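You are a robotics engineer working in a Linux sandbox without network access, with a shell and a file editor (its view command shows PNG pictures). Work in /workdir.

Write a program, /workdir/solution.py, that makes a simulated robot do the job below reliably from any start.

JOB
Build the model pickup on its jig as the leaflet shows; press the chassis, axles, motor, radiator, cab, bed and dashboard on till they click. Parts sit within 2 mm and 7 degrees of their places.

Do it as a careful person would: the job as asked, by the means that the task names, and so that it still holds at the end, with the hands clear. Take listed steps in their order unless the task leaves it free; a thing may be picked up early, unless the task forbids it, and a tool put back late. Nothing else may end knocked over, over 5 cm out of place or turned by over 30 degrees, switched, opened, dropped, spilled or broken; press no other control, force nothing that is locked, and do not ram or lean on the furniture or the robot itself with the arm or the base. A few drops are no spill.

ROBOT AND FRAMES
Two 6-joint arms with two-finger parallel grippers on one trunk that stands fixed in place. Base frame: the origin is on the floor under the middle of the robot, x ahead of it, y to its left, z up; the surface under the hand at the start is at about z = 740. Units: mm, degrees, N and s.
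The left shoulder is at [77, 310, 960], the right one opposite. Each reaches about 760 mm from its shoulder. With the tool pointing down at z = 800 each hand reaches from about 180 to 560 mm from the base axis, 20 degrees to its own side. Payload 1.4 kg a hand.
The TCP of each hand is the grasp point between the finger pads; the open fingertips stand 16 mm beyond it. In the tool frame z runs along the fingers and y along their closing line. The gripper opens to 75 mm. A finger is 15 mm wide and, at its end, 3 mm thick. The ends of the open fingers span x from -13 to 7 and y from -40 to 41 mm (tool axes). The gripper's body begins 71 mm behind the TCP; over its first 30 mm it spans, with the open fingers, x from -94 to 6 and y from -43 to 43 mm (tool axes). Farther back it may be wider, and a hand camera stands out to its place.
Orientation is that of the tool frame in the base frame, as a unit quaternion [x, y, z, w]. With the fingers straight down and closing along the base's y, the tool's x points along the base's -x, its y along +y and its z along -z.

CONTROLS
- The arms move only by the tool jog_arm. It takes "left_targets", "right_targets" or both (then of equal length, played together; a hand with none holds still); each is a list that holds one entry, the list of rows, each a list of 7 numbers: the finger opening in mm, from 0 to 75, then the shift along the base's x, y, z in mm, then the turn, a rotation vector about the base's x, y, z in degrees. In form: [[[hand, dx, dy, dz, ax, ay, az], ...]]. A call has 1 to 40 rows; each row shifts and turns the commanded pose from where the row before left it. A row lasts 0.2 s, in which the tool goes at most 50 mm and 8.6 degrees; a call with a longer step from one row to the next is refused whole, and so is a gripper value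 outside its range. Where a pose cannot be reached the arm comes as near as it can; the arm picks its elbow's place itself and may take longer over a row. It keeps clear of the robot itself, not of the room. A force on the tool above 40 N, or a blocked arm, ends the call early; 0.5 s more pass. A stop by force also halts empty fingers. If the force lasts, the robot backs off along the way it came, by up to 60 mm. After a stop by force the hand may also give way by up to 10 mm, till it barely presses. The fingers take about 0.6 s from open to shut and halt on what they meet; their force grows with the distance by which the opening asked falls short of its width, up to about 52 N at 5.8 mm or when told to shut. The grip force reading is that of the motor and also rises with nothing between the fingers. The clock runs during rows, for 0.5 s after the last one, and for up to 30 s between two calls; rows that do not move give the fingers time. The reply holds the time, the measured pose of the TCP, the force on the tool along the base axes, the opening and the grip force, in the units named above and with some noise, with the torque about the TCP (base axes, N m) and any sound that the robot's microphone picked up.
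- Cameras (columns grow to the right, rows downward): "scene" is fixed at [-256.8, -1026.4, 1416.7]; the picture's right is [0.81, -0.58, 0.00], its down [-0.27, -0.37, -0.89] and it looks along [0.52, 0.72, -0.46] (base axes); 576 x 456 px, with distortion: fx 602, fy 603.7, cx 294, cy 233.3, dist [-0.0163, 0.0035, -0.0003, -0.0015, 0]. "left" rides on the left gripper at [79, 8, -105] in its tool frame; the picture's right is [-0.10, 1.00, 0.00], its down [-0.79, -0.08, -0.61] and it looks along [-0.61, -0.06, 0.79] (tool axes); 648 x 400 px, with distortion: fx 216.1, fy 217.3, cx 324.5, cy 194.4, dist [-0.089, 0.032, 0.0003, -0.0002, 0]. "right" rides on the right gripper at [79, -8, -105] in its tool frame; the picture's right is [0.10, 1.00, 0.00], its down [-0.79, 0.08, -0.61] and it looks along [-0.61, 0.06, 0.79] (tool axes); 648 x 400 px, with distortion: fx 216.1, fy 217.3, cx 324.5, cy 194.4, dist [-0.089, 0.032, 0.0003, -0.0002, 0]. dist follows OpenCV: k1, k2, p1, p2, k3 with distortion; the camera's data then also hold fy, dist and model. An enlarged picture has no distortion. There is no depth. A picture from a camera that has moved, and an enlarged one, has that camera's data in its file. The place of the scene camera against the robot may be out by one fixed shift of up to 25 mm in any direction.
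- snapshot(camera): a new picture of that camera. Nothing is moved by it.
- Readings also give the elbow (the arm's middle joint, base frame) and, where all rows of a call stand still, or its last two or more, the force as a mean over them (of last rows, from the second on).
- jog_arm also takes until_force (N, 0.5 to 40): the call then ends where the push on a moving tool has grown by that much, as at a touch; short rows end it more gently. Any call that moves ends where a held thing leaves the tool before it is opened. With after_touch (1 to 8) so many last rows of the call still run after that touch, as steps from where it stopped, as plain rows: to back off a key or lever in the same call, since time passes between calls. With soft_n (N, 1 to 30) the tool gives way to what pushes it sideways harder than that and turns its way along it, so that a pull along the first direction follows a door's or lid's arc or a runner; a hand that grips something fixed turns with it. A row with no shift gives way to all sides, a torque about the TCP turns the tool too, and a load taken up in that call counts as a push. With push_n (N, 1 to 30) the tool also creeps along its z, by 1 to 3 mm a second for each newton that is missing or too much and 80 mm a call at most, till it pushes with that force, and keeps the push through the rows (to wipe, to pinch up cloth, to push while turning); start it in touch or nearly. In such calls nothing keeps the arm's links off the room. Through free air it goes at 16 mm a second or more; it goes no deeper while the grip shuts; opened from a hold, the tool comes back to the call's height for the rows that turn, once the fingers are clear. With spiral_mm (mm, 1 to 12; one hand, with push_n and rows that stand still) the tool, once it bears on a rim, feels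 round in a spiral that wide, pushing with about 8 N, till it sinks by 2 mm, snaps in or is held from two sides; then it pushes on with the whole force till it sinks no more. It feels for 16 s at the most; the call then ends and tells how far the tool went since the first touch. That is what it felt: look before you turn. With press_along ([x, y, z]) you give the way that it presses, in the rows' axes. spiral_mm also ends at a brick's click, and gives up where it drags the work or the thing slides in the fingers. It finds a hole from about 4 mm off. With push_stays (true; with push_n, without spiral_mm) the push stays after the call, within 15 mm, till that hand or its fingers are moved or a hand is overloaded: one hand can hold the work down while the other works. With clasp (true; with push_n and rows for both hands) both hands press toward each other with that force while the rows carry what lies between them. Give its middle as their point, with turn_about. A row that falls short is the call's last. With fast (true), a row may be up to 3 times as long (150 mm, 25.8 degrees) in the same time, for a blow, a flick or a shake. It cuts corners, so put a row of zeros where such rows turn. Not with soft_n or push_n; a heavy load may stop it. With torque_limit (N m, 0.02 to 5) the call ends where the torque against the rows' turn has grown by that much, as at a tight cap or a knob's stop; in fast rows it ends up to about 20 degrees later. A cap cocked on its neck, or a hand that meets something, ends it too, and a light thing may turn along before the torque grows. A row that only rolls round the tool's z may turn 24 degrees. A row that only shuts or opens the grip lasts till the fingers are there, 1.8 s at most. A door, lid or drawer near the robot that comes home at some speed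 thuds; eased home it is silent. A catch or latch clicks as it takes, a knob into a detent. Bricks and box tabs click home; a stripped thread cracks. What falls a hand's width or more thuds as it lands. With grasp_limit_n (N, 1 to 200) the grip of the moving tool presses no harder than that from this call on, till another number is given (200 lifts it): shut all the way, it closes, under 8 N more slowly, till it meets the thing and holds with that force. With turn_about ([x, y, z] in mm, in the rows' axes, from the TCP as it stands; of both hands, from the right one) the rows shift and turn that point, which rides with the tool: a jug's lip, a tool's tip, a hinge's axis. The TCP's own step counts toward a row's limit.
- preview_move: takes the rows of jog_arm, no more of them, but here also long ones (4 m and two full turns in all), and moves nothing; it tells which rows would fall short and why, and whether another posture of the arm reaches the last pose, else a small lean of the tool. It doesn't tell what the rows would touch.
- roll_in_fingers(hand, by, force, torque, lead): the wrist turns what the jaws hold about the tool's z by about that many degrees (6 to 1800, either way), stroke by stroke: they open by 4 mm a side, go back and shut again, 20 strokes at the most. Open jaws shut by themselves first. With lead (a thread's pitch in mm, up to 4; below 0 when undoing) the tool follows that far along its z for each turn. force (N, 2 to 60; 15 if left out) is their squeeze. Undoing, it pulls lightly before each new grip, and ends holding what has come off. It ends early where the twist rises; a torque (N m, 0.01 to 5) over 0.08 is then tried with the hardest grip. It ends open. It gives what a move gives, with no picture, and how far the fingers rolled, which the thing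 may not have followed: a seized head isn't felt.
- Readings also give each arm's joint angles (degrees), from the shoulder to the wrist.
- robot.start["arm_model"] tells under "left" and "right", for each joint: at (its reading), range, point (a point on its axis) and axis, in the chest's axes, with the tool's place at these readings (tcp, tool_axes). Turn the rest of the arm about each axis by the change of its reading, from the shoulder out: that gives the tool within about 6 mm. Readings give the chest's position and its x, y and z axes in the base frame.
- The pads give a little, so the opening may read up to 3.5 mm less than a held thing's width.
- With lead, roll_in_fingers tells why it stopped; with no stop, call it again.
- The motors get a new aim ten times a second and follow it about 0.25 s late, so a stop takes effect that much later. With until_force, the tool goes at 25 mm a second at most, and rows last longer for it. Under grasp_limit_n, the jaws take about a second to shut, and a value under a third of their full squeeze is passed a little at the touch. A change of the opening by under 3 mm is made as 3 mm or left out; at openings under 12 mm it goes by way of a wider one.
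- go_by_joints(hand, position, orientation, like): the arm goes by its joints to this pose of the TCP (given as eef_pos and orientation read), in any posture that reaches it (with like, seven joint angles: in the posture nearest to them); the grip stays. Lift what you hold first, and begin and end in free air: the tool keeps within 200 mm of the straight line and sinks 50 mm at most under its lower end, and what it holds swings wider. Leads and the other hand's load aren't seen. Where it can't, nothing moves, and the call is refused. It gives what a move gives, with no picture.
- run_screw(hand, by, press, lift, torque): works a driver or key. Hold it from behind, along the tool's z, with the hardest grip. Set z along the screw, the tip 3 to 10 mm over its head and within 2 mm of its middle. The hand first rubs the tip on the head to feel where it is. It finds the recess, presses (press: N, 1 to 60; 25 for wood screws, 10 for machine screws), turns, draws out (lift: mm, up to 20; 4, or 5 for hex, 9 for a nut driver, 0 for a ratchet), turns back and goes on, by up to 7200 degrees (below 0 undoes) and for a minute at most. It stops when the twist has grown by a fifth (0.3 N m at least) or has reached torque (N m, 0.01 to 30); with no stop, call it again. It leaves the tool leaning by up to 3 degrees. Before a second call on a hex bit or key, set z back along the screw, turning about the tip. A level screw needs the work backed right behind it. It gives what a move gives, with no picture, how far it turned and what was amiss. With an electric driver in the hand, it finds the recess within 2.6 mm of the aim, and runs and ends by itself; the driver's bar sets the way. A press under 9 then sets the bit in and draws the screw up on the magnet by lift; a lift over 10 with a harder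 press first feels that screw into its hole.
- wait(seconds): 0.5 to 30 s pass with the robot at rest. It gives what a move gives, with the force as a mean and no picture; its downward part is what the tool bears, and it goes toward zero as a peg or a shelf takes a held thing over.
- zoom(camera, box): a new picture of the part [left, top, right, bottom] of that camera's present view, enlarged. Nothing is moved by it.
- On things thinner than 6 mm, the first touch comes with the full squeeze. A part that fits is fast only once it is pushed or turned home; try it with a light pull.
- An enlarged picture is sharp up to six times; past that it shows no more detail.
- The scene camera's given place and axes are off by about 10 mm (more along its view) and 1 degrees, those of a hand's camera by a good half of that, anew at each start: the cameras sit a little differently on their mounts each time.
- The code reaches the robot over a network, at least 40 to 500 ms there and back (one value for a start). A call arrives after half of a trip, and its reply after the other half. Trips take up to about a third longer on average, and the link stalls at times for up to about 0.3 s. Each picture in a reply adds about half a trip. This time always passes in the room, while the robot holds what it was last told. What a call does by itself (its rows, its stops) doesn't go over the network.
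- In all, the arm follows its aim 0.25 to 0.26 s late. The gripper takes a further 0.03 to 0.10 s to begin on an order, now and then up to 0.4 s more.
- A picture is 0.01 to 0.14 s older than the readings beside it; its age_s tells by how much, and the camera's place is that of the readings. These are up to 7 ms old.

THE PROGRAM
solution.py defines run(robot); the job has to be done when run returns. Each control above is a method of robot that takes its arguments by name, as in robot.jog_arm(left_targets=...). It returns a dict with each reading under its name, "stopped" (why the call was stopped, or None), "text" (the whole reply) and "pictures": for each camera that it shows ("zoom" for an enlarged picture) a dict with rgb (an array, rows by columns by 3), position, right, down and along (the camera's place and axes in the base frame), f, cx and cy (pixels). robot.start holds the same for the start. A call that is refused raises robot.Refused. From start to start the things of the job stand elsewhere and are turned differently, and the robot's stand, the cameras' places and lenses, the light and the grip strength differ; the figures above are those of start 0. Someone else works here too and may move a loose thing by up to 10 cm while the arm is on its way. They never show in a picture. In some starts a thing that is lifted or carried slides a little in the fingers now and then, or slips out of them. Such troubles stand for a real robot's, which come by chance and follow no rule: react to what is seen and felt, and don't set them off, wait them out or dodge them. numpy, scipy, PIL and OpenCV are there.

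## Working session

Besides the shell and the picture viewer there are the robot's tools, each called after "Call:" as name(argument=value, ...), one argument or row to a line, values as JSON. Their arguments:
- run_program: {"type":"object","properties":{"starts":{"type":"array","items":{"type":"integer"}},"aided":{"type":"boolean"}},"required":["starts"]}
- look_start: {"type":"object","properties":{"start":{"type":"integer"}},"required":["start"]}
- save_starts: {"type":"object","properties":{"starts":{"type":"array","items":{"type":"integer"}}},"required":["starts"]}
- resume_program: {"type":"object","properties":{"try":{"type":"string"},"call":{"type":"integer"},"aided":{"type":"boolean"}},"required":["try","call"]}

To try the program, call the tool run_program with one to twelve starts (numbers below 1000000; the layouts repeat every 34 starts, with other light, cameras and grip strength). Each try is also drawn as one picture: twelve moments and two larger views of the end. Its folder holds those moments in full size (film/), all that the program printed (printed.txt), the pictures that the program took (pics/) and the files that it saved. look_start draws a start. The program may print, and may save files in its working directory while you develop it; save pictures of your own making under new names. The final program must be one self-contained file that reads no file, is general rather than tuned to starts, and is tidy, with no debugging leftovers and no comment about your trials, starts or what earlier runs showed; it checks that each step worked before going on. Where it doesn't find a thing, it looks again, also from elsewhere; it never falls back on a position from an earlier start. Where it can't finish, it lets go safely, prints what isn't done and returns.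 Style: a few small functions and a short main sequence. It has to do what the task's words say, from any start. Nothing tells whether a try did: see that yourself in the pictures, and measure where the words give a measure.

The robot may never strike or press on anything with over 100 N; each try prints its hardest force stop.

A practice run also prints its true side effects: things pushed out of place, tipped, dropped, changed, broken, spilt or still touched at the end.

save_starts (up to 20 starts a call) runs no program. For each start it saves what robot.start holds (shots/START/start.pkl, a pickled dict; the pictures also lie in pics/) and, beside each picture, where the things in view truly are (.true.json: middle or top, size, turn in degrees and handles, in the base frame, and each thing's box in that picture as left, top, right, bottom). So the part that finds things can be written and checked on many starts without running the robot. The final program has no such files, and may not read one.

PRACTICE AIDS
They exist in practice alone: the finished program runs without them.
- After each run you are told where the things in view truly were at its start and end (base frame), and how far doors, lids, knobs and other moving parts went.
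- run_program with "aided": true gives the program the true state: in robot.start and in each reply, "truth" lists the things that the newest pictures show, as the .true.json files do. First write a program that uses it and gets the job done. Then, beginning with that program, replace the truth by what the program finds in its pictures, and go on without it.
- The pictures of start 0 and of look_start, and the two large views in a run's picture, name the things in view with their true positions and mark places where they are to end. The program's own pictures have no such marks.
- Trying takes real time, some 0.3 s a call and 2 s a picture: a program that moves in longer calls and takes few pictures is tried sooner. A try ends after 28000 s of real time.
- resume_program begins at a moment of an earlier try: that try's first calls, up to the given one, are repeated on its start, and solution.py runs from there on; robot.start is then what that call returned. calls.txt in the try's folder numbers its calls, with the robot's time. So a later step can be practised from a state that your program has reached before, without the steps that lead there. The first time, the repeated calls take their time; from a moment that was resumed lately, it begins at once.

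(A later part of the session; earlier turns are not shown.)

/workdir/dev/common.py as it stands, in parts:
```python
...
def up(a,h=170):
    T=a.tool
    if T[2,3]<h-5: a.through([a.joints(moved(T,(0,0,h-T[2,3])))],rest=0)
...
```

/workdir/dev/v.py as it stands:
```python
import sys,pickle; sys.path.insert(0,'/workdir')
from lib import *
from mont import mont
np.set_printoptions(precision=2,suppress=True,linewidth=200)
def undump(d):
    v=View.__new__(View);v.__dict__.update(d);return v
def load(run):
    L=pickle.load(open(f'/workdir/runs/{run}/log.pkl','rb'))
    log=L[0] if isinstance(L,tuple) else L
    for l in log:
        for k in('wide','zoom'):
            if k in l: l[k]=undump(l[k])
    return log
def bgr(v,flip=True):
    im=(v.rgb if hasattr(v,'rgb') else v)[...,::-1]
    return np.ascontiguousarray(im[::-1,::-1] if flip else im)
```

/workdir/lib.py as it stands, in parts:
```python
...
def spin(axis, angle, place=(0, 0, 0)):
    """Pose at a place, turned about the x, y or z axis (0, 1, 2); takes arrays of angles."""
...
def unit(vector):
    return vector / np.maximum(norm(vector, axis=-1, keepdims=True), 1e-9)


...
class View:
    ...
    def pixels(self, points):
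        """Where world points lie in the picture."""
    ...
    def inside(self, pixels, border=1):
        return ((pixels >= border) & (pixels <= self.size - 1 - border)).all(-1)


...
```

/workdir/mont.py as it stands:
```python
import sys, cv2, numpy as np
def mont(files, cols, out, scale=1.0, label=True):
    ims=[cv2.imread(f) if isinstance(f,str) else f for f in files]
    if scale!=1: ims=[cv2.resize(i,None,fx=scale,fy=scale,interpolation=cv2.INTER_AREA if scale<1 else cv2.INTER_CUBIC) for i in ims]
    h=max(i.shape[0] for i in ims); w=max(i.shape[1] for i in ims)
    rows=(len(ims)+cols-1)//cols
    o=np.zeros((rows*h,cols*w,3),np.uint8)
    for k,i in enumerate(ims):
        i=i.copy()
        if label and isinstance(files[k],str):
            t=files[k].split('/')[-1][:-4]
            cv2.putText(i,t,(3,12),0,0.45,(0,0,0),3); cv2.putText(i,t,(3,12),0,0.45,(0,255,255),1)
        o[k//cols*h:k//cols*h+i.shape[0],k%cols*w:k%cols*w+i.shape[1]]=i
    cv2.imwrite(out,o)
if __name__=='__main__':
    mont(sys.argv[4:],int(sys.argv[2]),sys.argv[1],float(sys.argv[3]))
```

View /workdir/m.png

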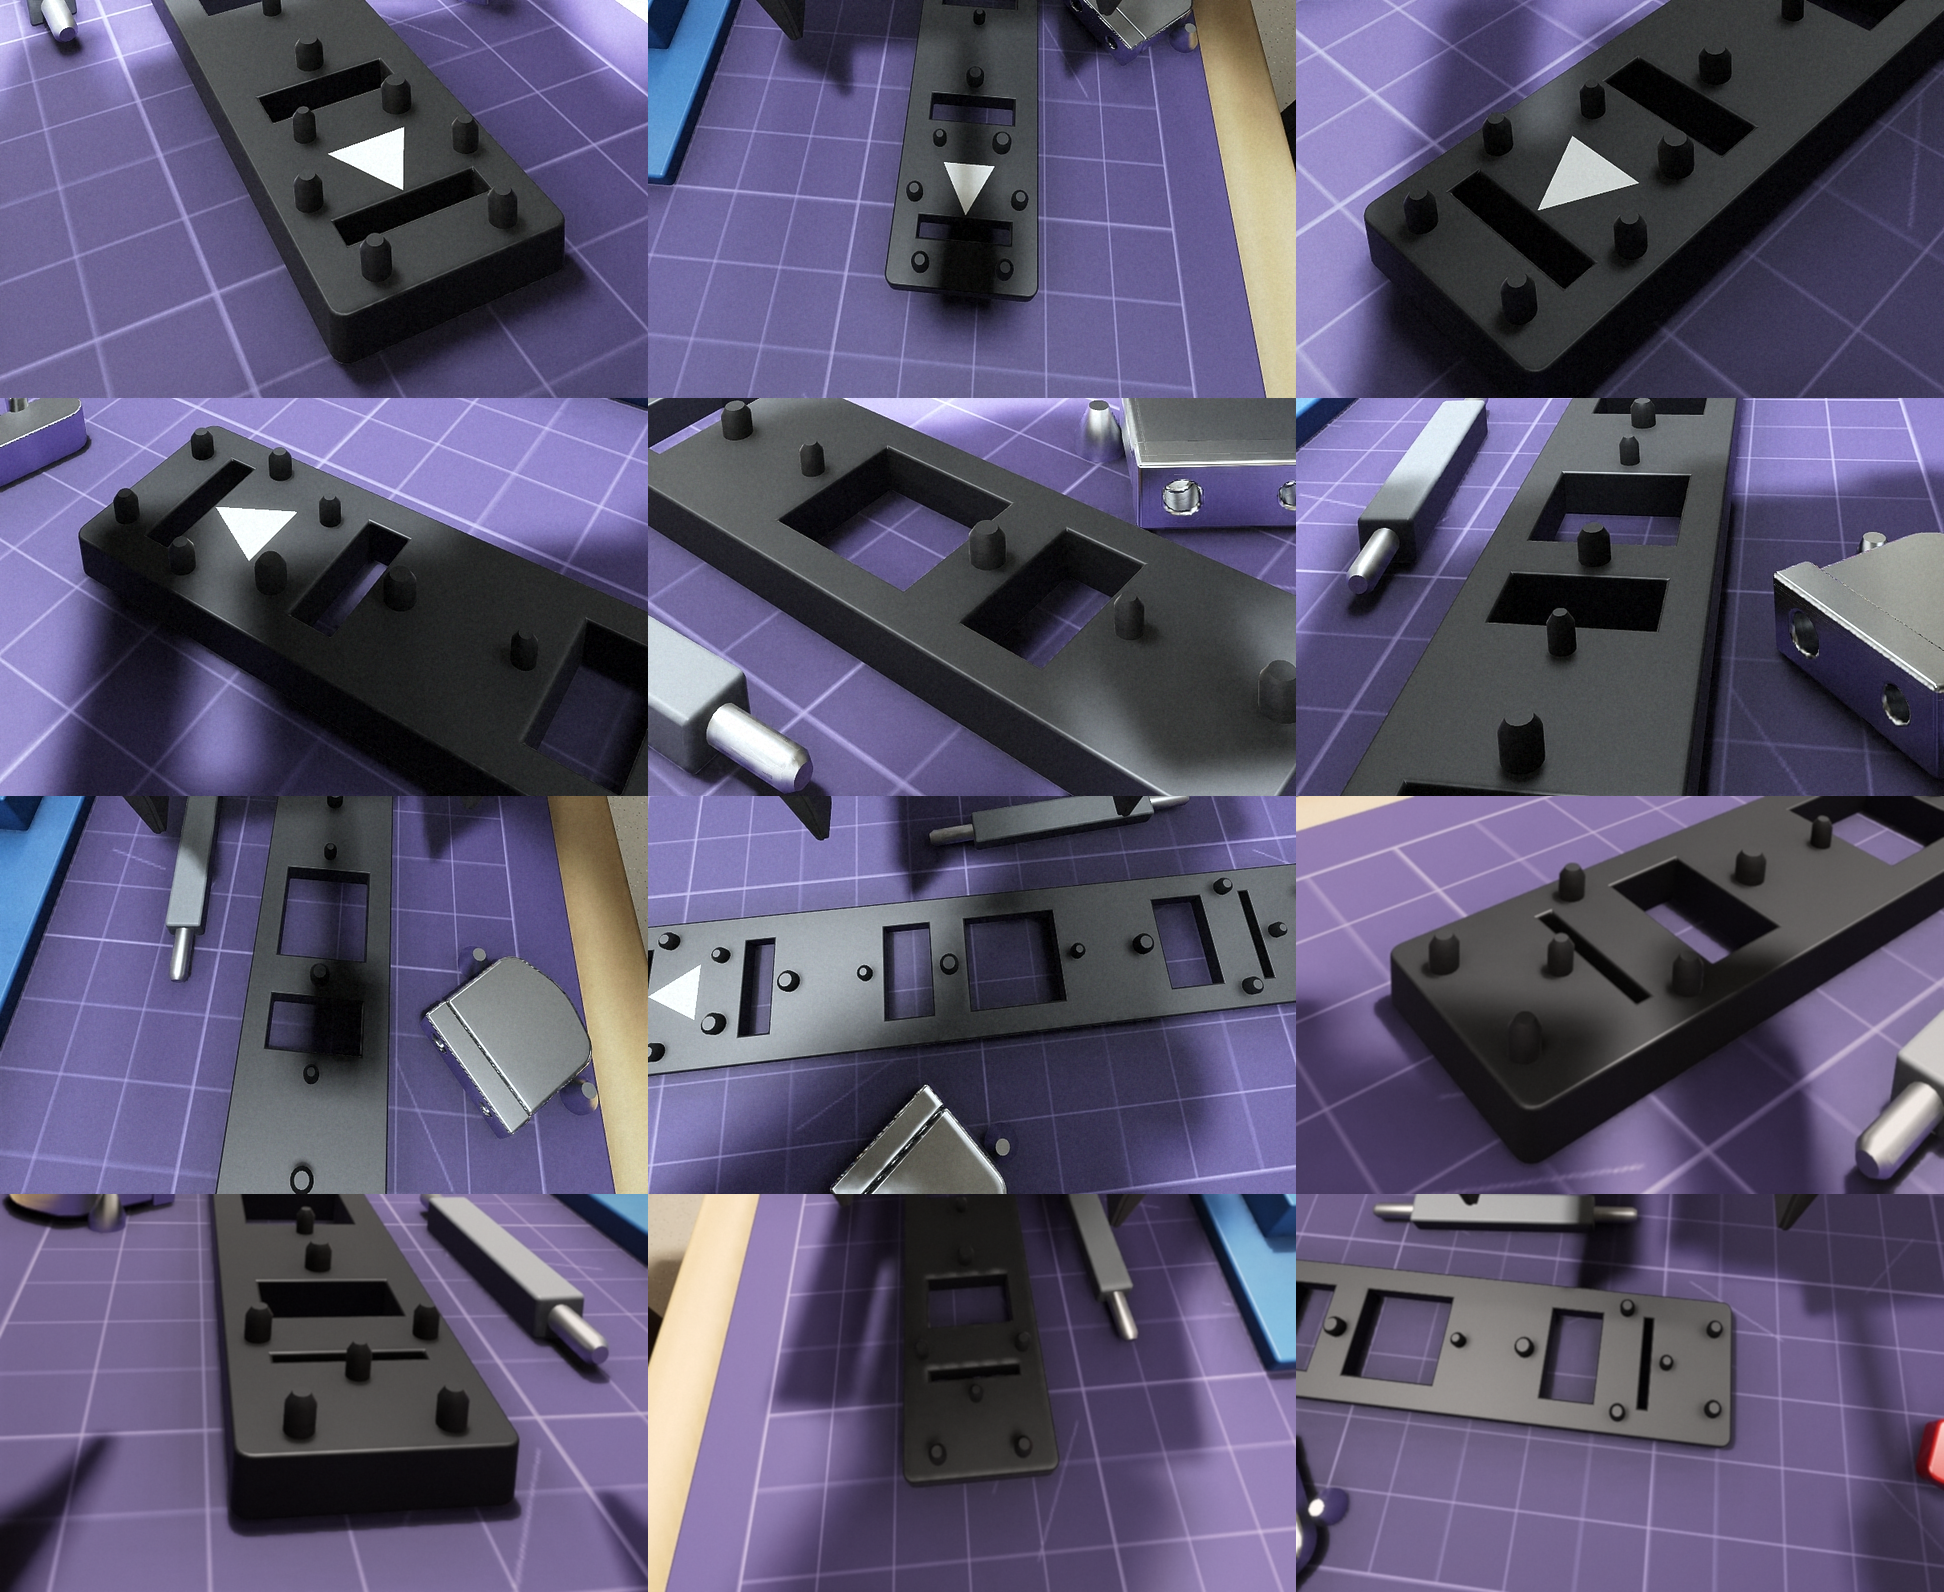

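```bash
cd /workdir && cat >> dev/v.py <<'E'
def blueprint(views,frame,axis,value,ur,vr,res=8,mode='median',gamma=0.7,grid=5):
    """plane of the part's frame; u to the right, v up. axis 2: u=x,v=y; axis 0: u=y,v=z; axis 1: u=x,v=z"""
    U,V=np.meshgrid(np.arange(ur[0],ur[1],1/res),np.arange(vr[1],vr[0],-1/res))
    P=np.stack({2:[U,V,0*U+value],0:[0*U+value,U,V],1:[U,0*U+value,V]}[axis],-1)
    W=P@frame[:3,:3].T+frame[:3,3];ims=[]
    for v in views:
        px=v.pixels(W);im=cv2.remap(v.rgb,px.astype(np.float32),None,cv2.INTER_CUBIC).astype(np.float32);im[~v.inside(px)]=np.nan;ims.append(im)
    import warnings;warnings.simplefilter('ignore')
    im=np.nan_to_num((np.nanmedian if mode=='median' else np.nanmean)(ims,0))
    im=(255*(im/255)**gamma).astype(np.uint8)[...,::-1].copy()
    for u in range(int(np.ceil(ur[0]/grid))*grid,int(ur[1])+1,grid):
        x=int(round((u-ur[0])*res))
        for v in range(int(np.ceil(vr[0]/grid))*grid,int(vr[1])+1,grid):
            y=int(round((vr[1]-v)*res));cv2.drawMarker(im,(x,y),(0,255,0),cv2.MARKER_CROSS,5 if u%10==0 and v%10==0 else 2)
        if u%10==0: cv2.putText(im,str(u),(x-8,im.shape[0]-3),0,.4,(0,255,255))
    for v in range(int(np.ceil(vr[0]/10))*10,int(vr[1])+1,10): cv2.putText(im,str(v),(1,int((vr[1]-v)*res)+4),0,.4,(0,255,255))
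    return im
def zooms(L,*tags): return [l['zoom'] for l in L if l['tag'] in tags]
def steep(views,p,axis,lim):
    return [v for v in views if unit(v.camera[:3,3]-p)@axis>lim]
E
python3 - <<'E'
import sys;sys.path.insert(0,'dev')
from v import *
L=load('009_start11')
V=zooms(L,'chassis-1','chassis0','chassis1')
F=spin(2,90,(86,0,0))
a=blueprint(V,F,2,10,(-128,128),(-26,26),7.5,'mean')
b=blueprint(V,F,2,16,(-128,128),(-26,26),7.5,'mean')
V=zooms(L,'jigR','jigF');F=spin(2,90,(213,0,0))
c=blueprint(V,F,2,10,(-128,128),(-40,40),7.5,'mean')
cv2.imwrite('m.png',np.vstack([a,b,c]))
mont([bgr(v) for v in V[:12]],4,'m2.png',0.7)
E
```

```text
(no output)
```

View /workdir/m.png

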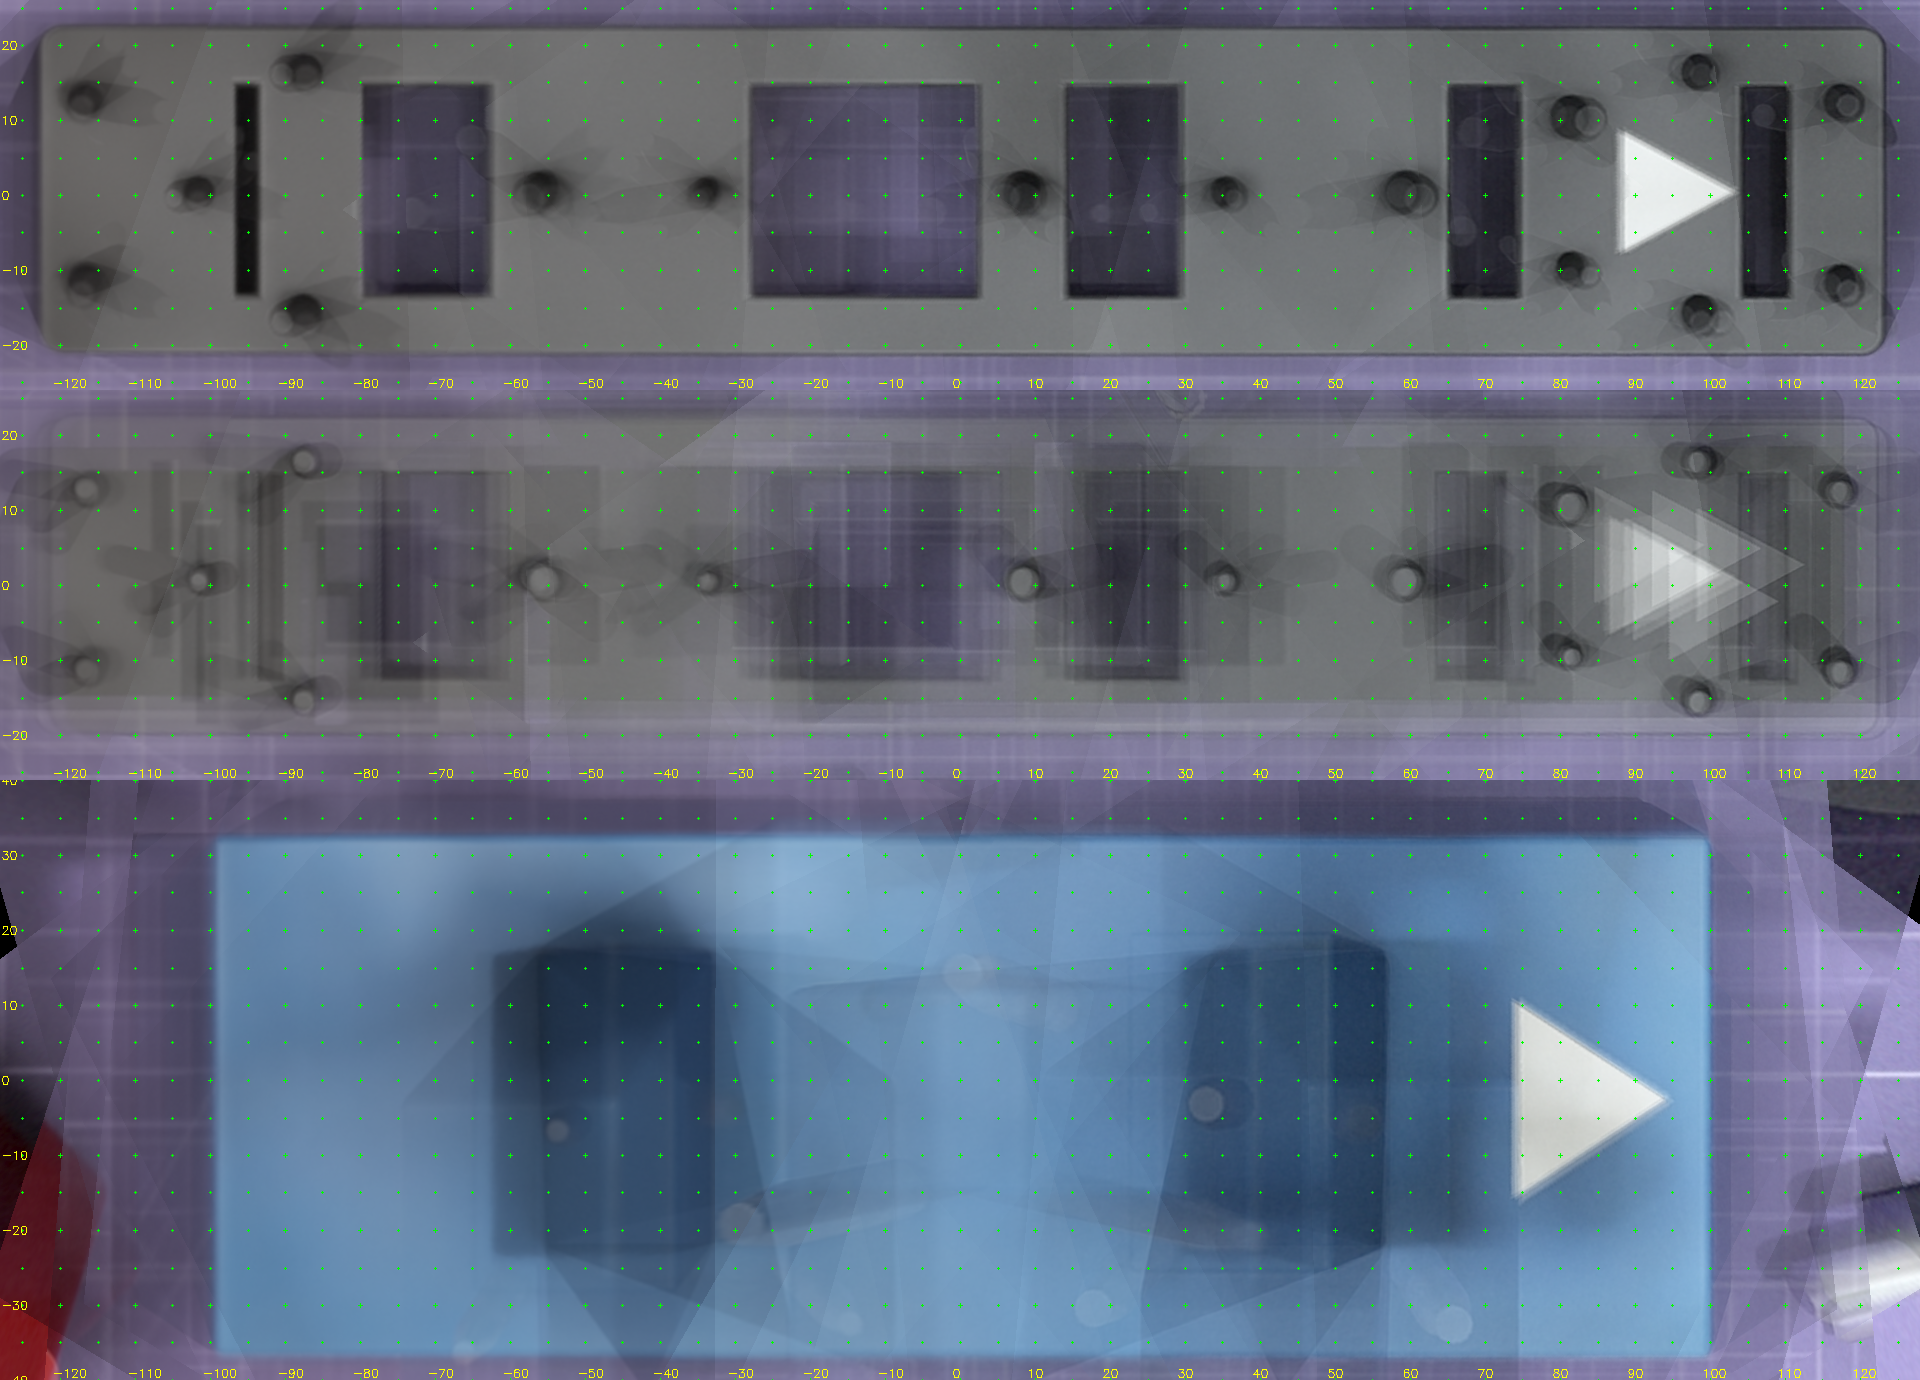

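View /workdir/m2.png

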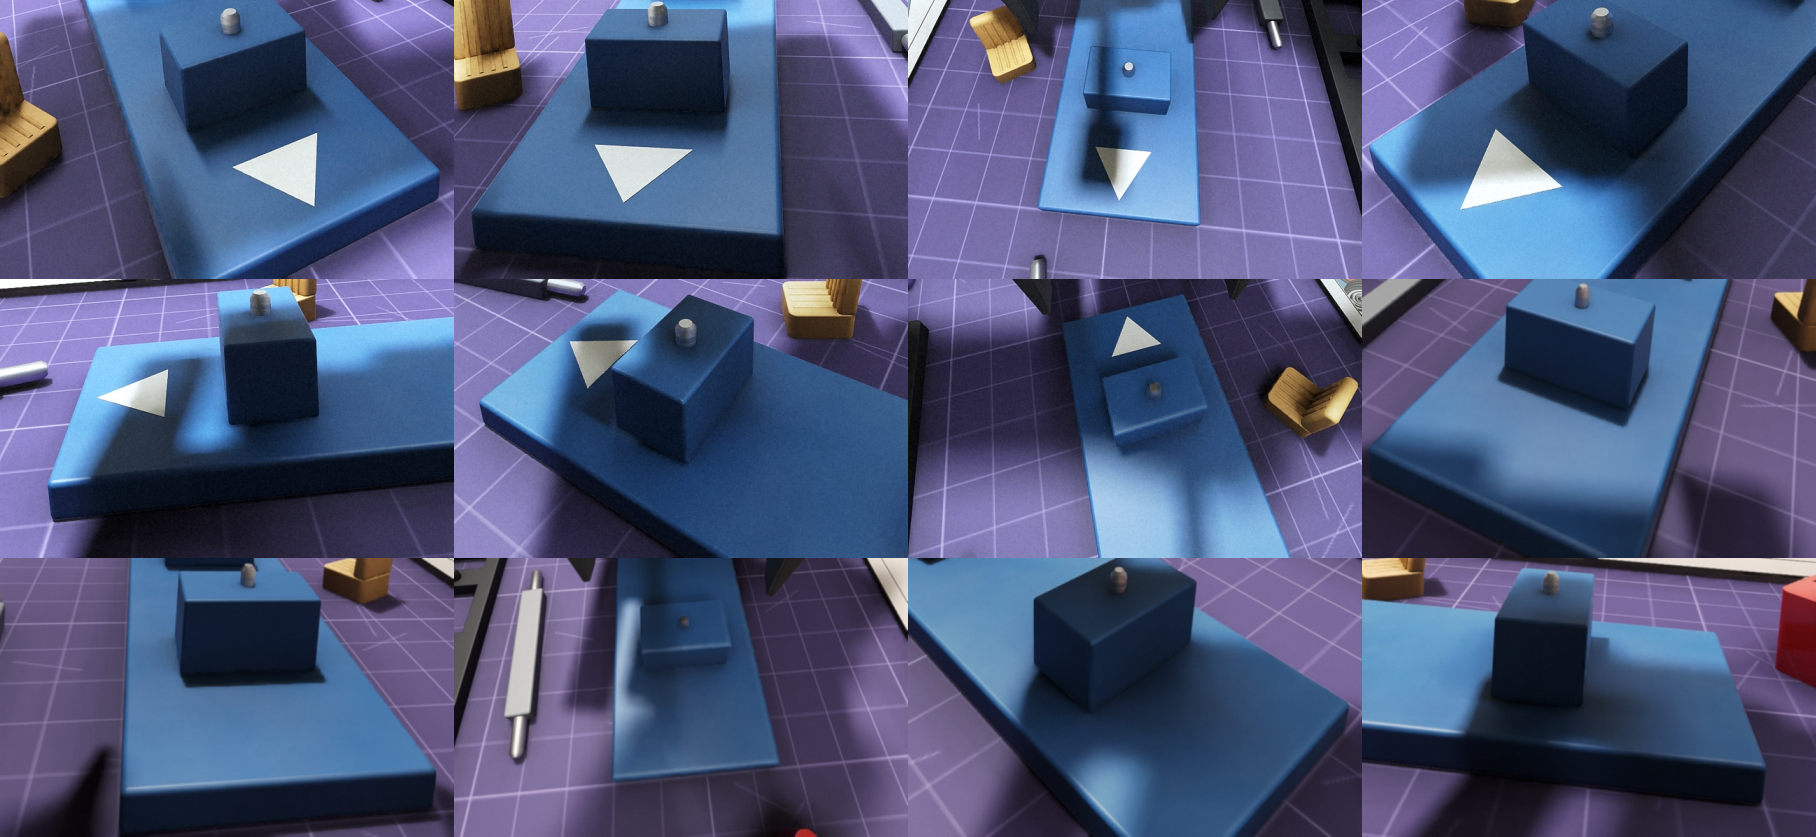

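```bash
cd /workdir
python3 - <<'E'
import sys;sys.path.insert(0,'dev')
from v import *
A=load('009_start11');B=load('009_start16')
V=zooms(A,'cab')+zooms(B,'cab')
mont([bgr(v) for v in V],4,'m.png',0.75)
V=zooms(A,'dash','bed')+zooms(B,'dash')
import pickle
C=pickle.load(open('close0.pkl','rb'))
V=[bgr(v) for v in V]+[bgr(l['zooms'][0]['rgb']) for l in C if l['tag']=='bed'][:7]
mont(V,4,'m2.png',0.75)
E
```

```text
(no output)
```

View /workdir/m.png

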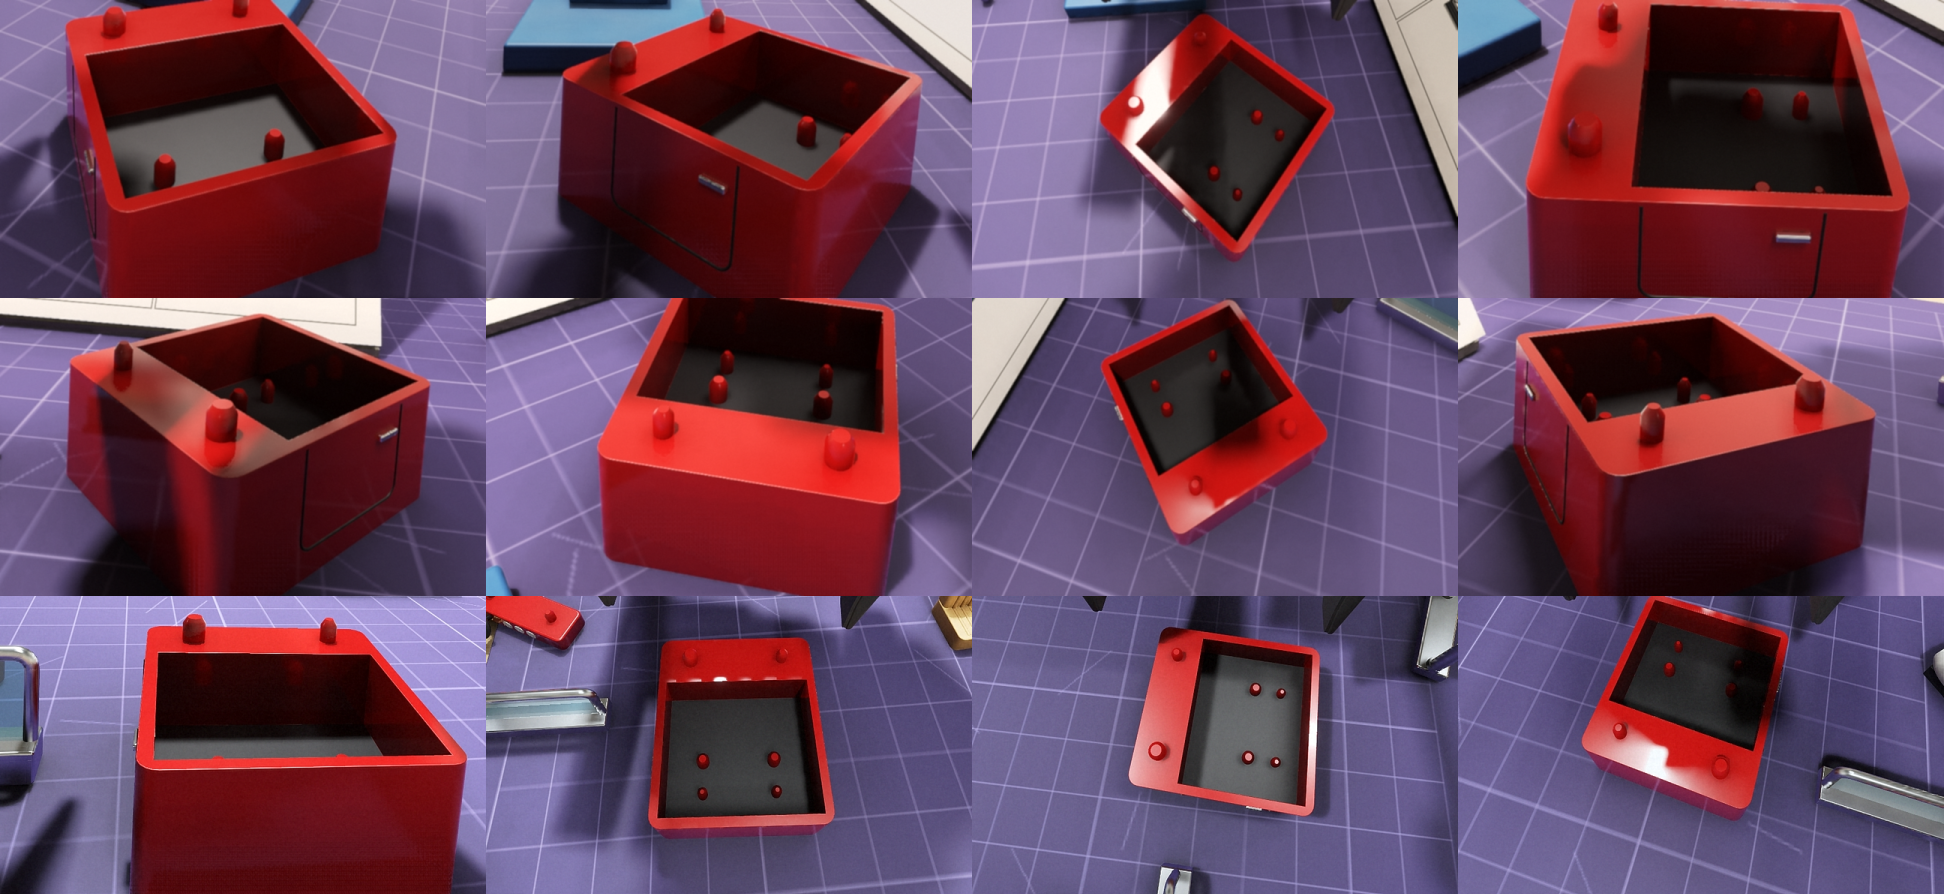

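View /workdir/m2.png

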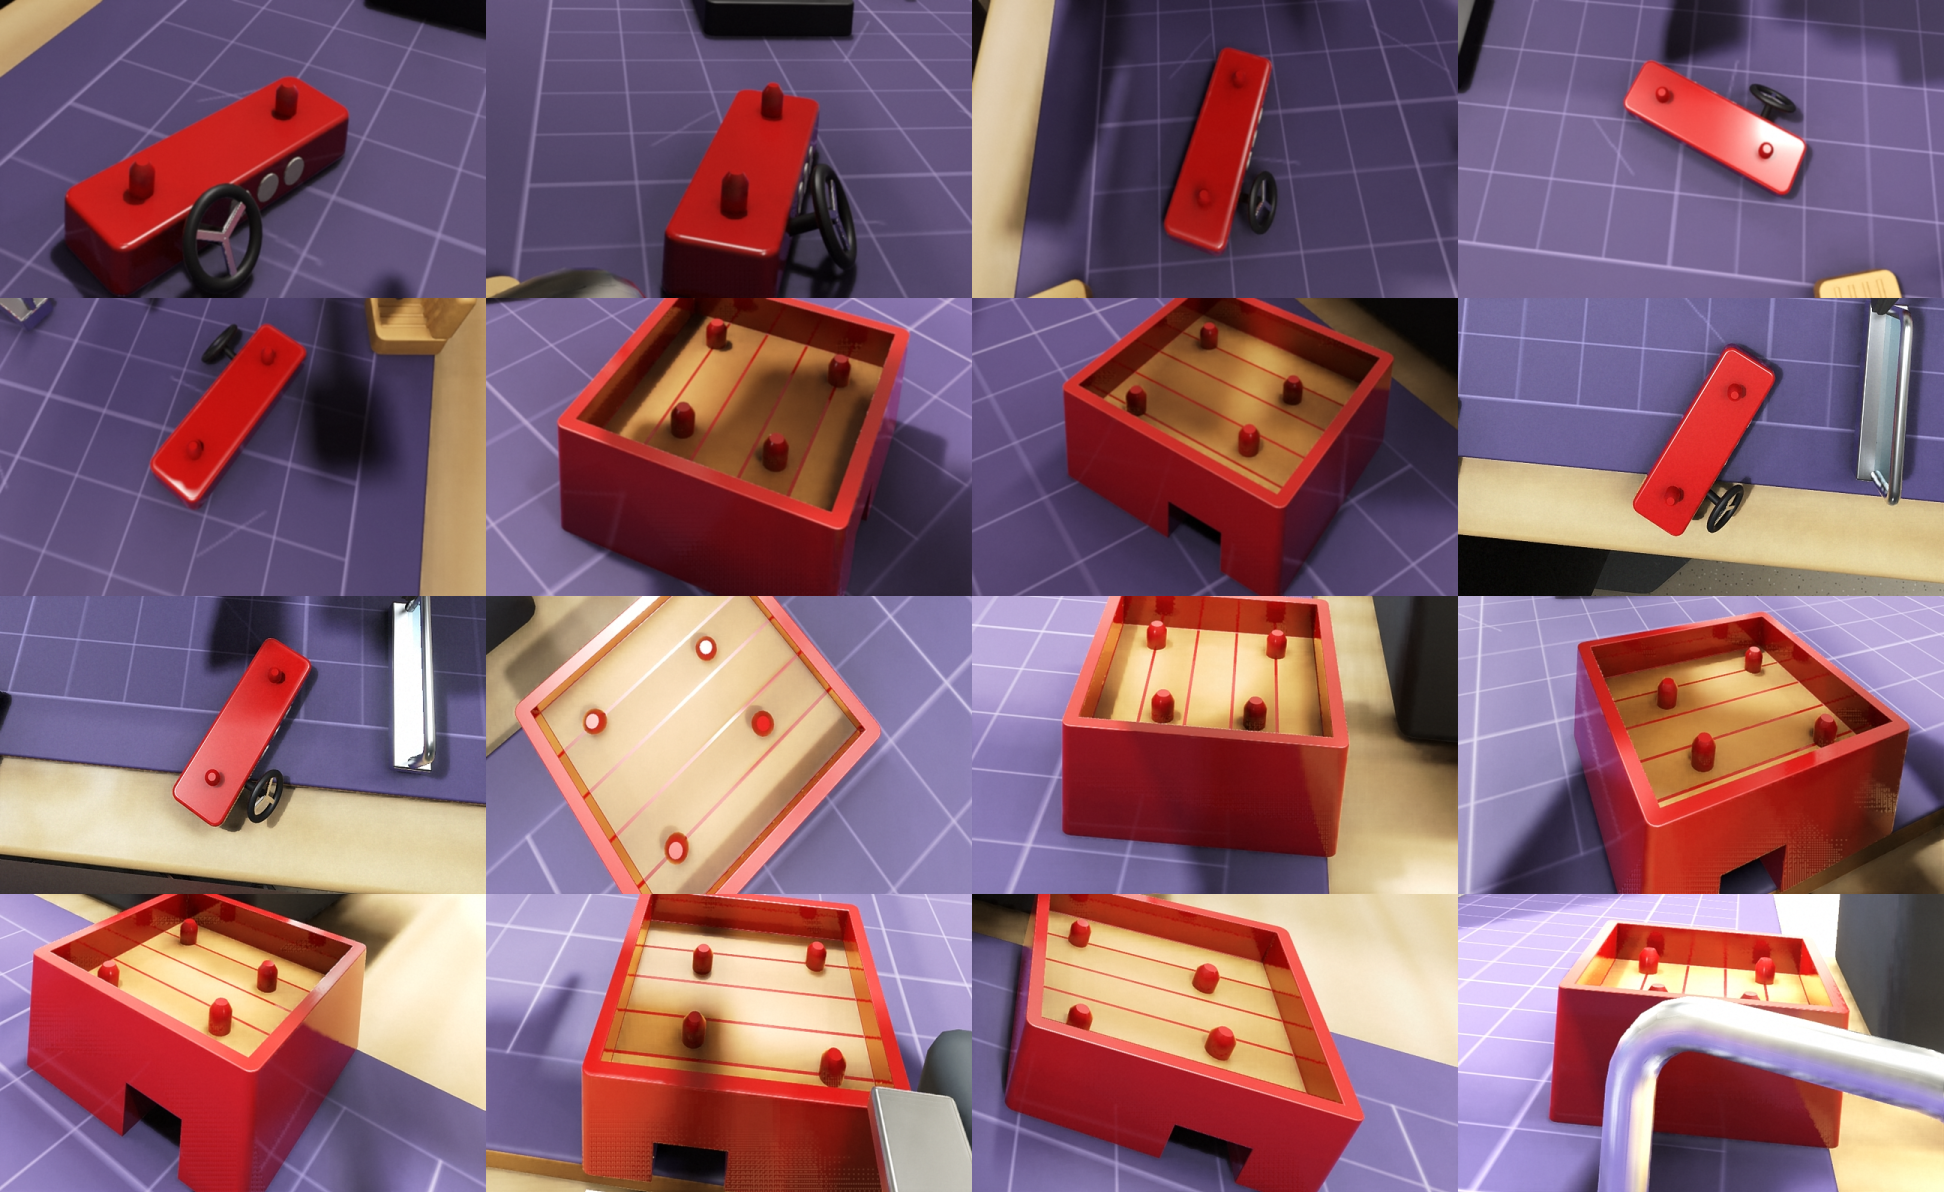

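```bash
cd /workdir && python3 - <<'E'
import sys;sys.path.insert(0,'dev')
from v import *
A=load('009_start11');B=load('009_start16')
def pick(V,n): return [V[i] for i in np.linspace(0,len(V)-1,n).round().astype(int)]
crop=lambda im:im[:,110:540]
V=pick(zooms(B,'seat'),6)+pick(zooms(A,'windshield'),6)+pick(zooms(B,'bar'),6)+zooms(B,'tank')+pick(zooms(A,'tank'),4)
mont([crop(bgr(v)) for v in V],6,'m.png',0.75)
V=pick(zooms(A,'bumper'),6)+pick(zooms(B,'shell'),3)+pick(zooms(A,'shell'),3)+pick(zooms(A,'motor'),6)+pick(zooms(B,'wheel'),6)
mont([crop(bgr(v)) for v in V],6,'m2.png',0.75)
E
```

```text
(no output)
```

View /workdir/m.png

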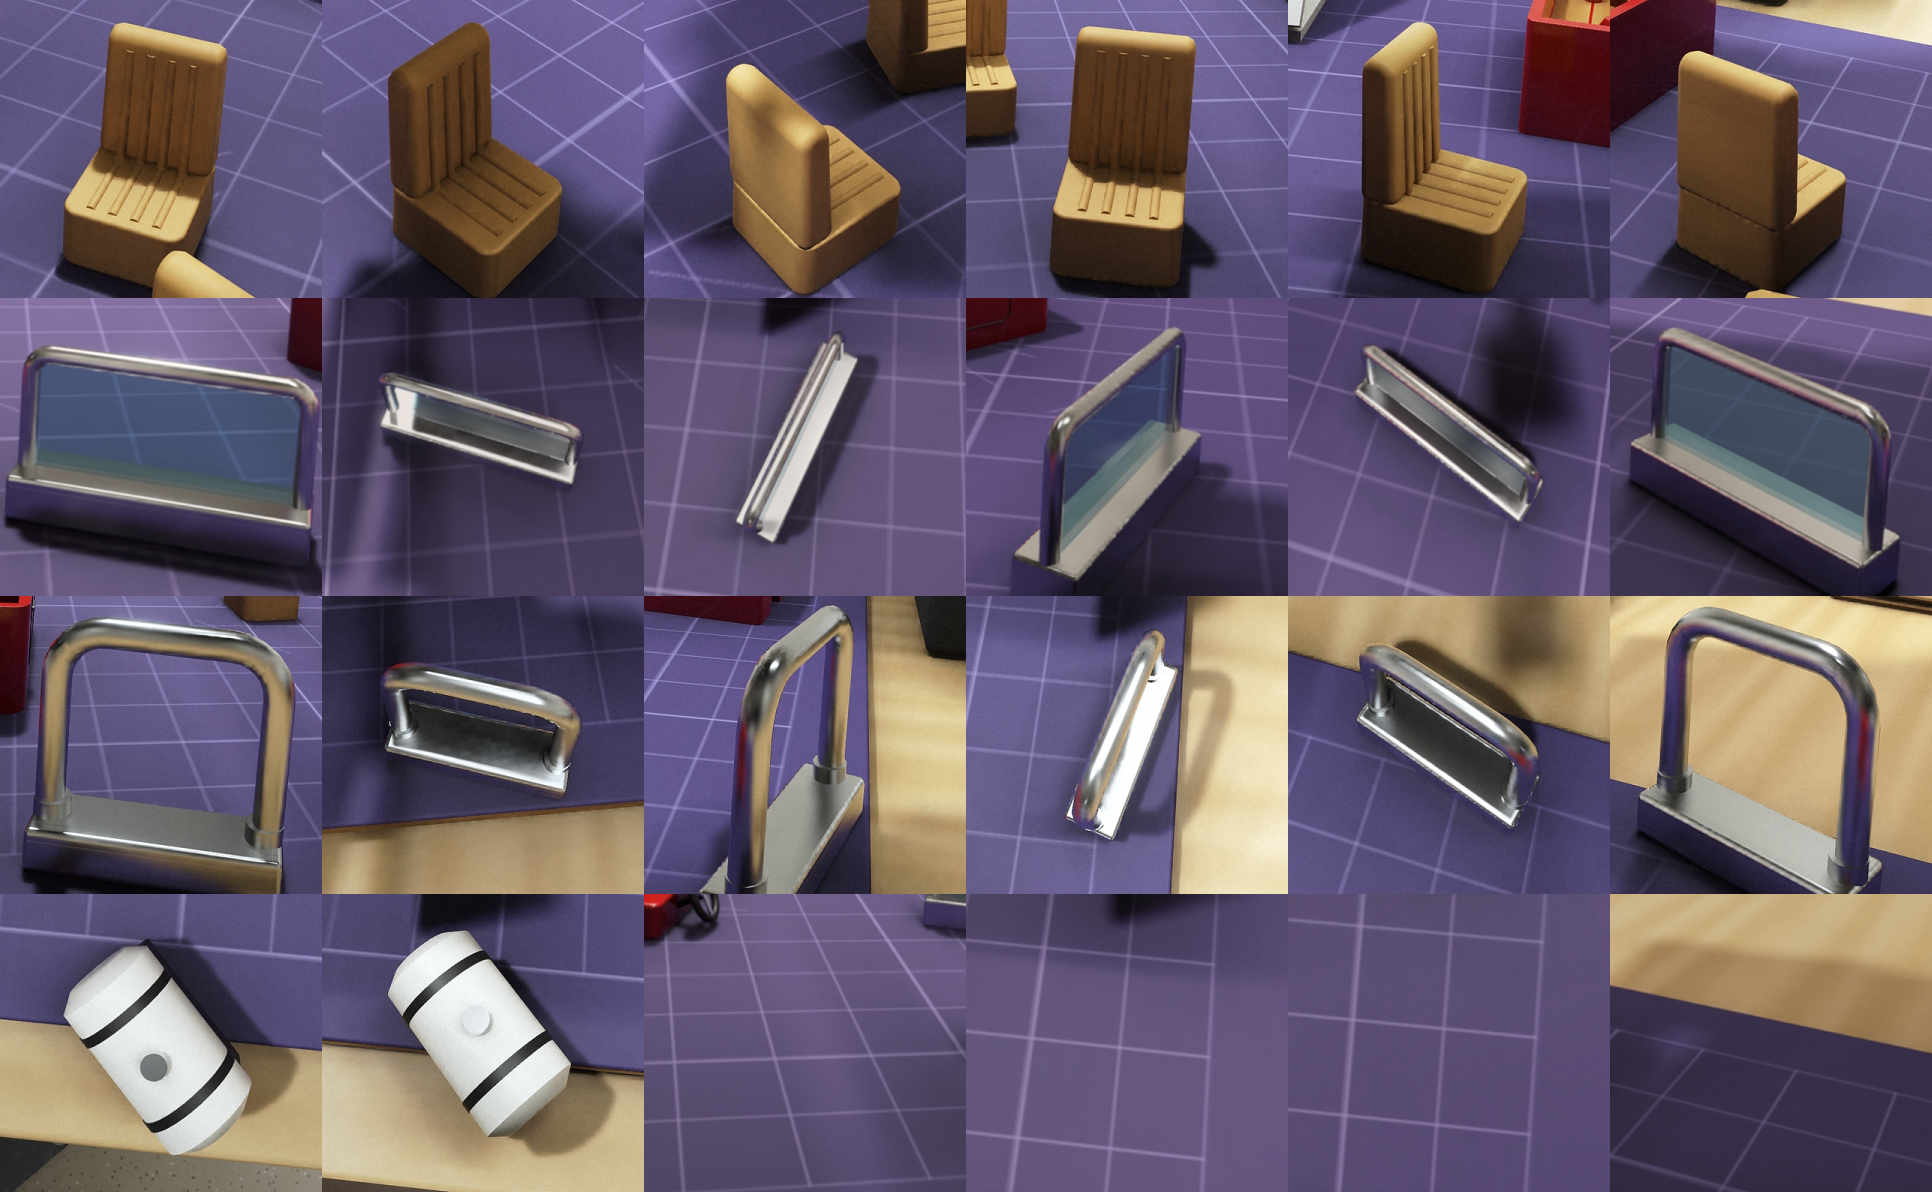

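View /workdir/m2.png

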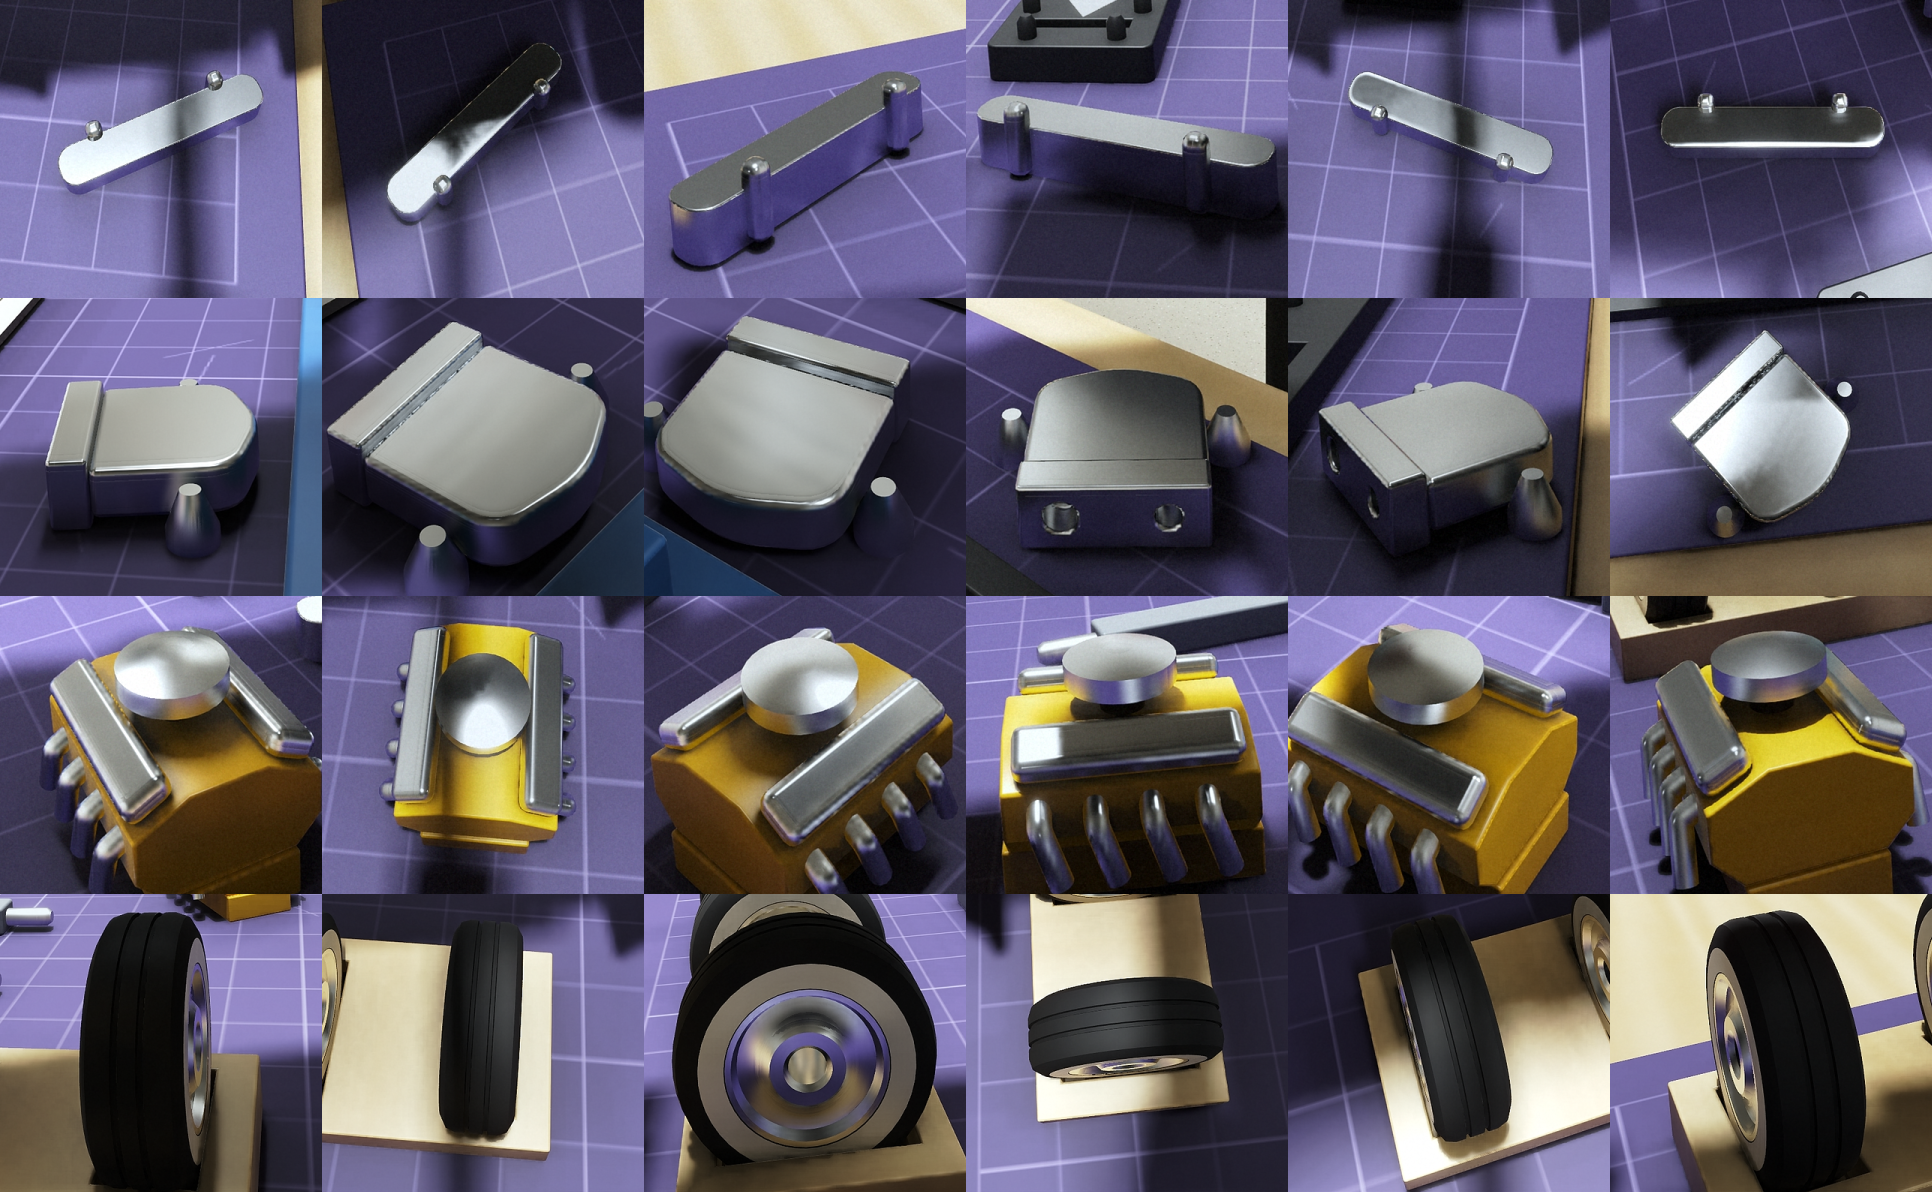

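```bash
cd /workdir && python3 - <<'E'
import sys;sys.path.insert(0,'dev')
from v import *
B=load('009_start16')
H=[l for l in B if l['tag']=='hand'];print(len(H),[(round(l['gap']),l['wide'].sure) for l in H])
mont([bgr(H[i]['zoom']) for i in (0,2,4,5,6,8,12,14,18)],3,'m.png',1.0)
E
```

```text
20 [(75, True), (75, True), (75, True), (75, True), (75, True), (75, True), (75, True), (75, True), (75, True), (75, True), (20, True), (20, True), (20, True), (20, True), (20, True), (20, True), (20, True), (20, True), (20, True), (20, True)]
```

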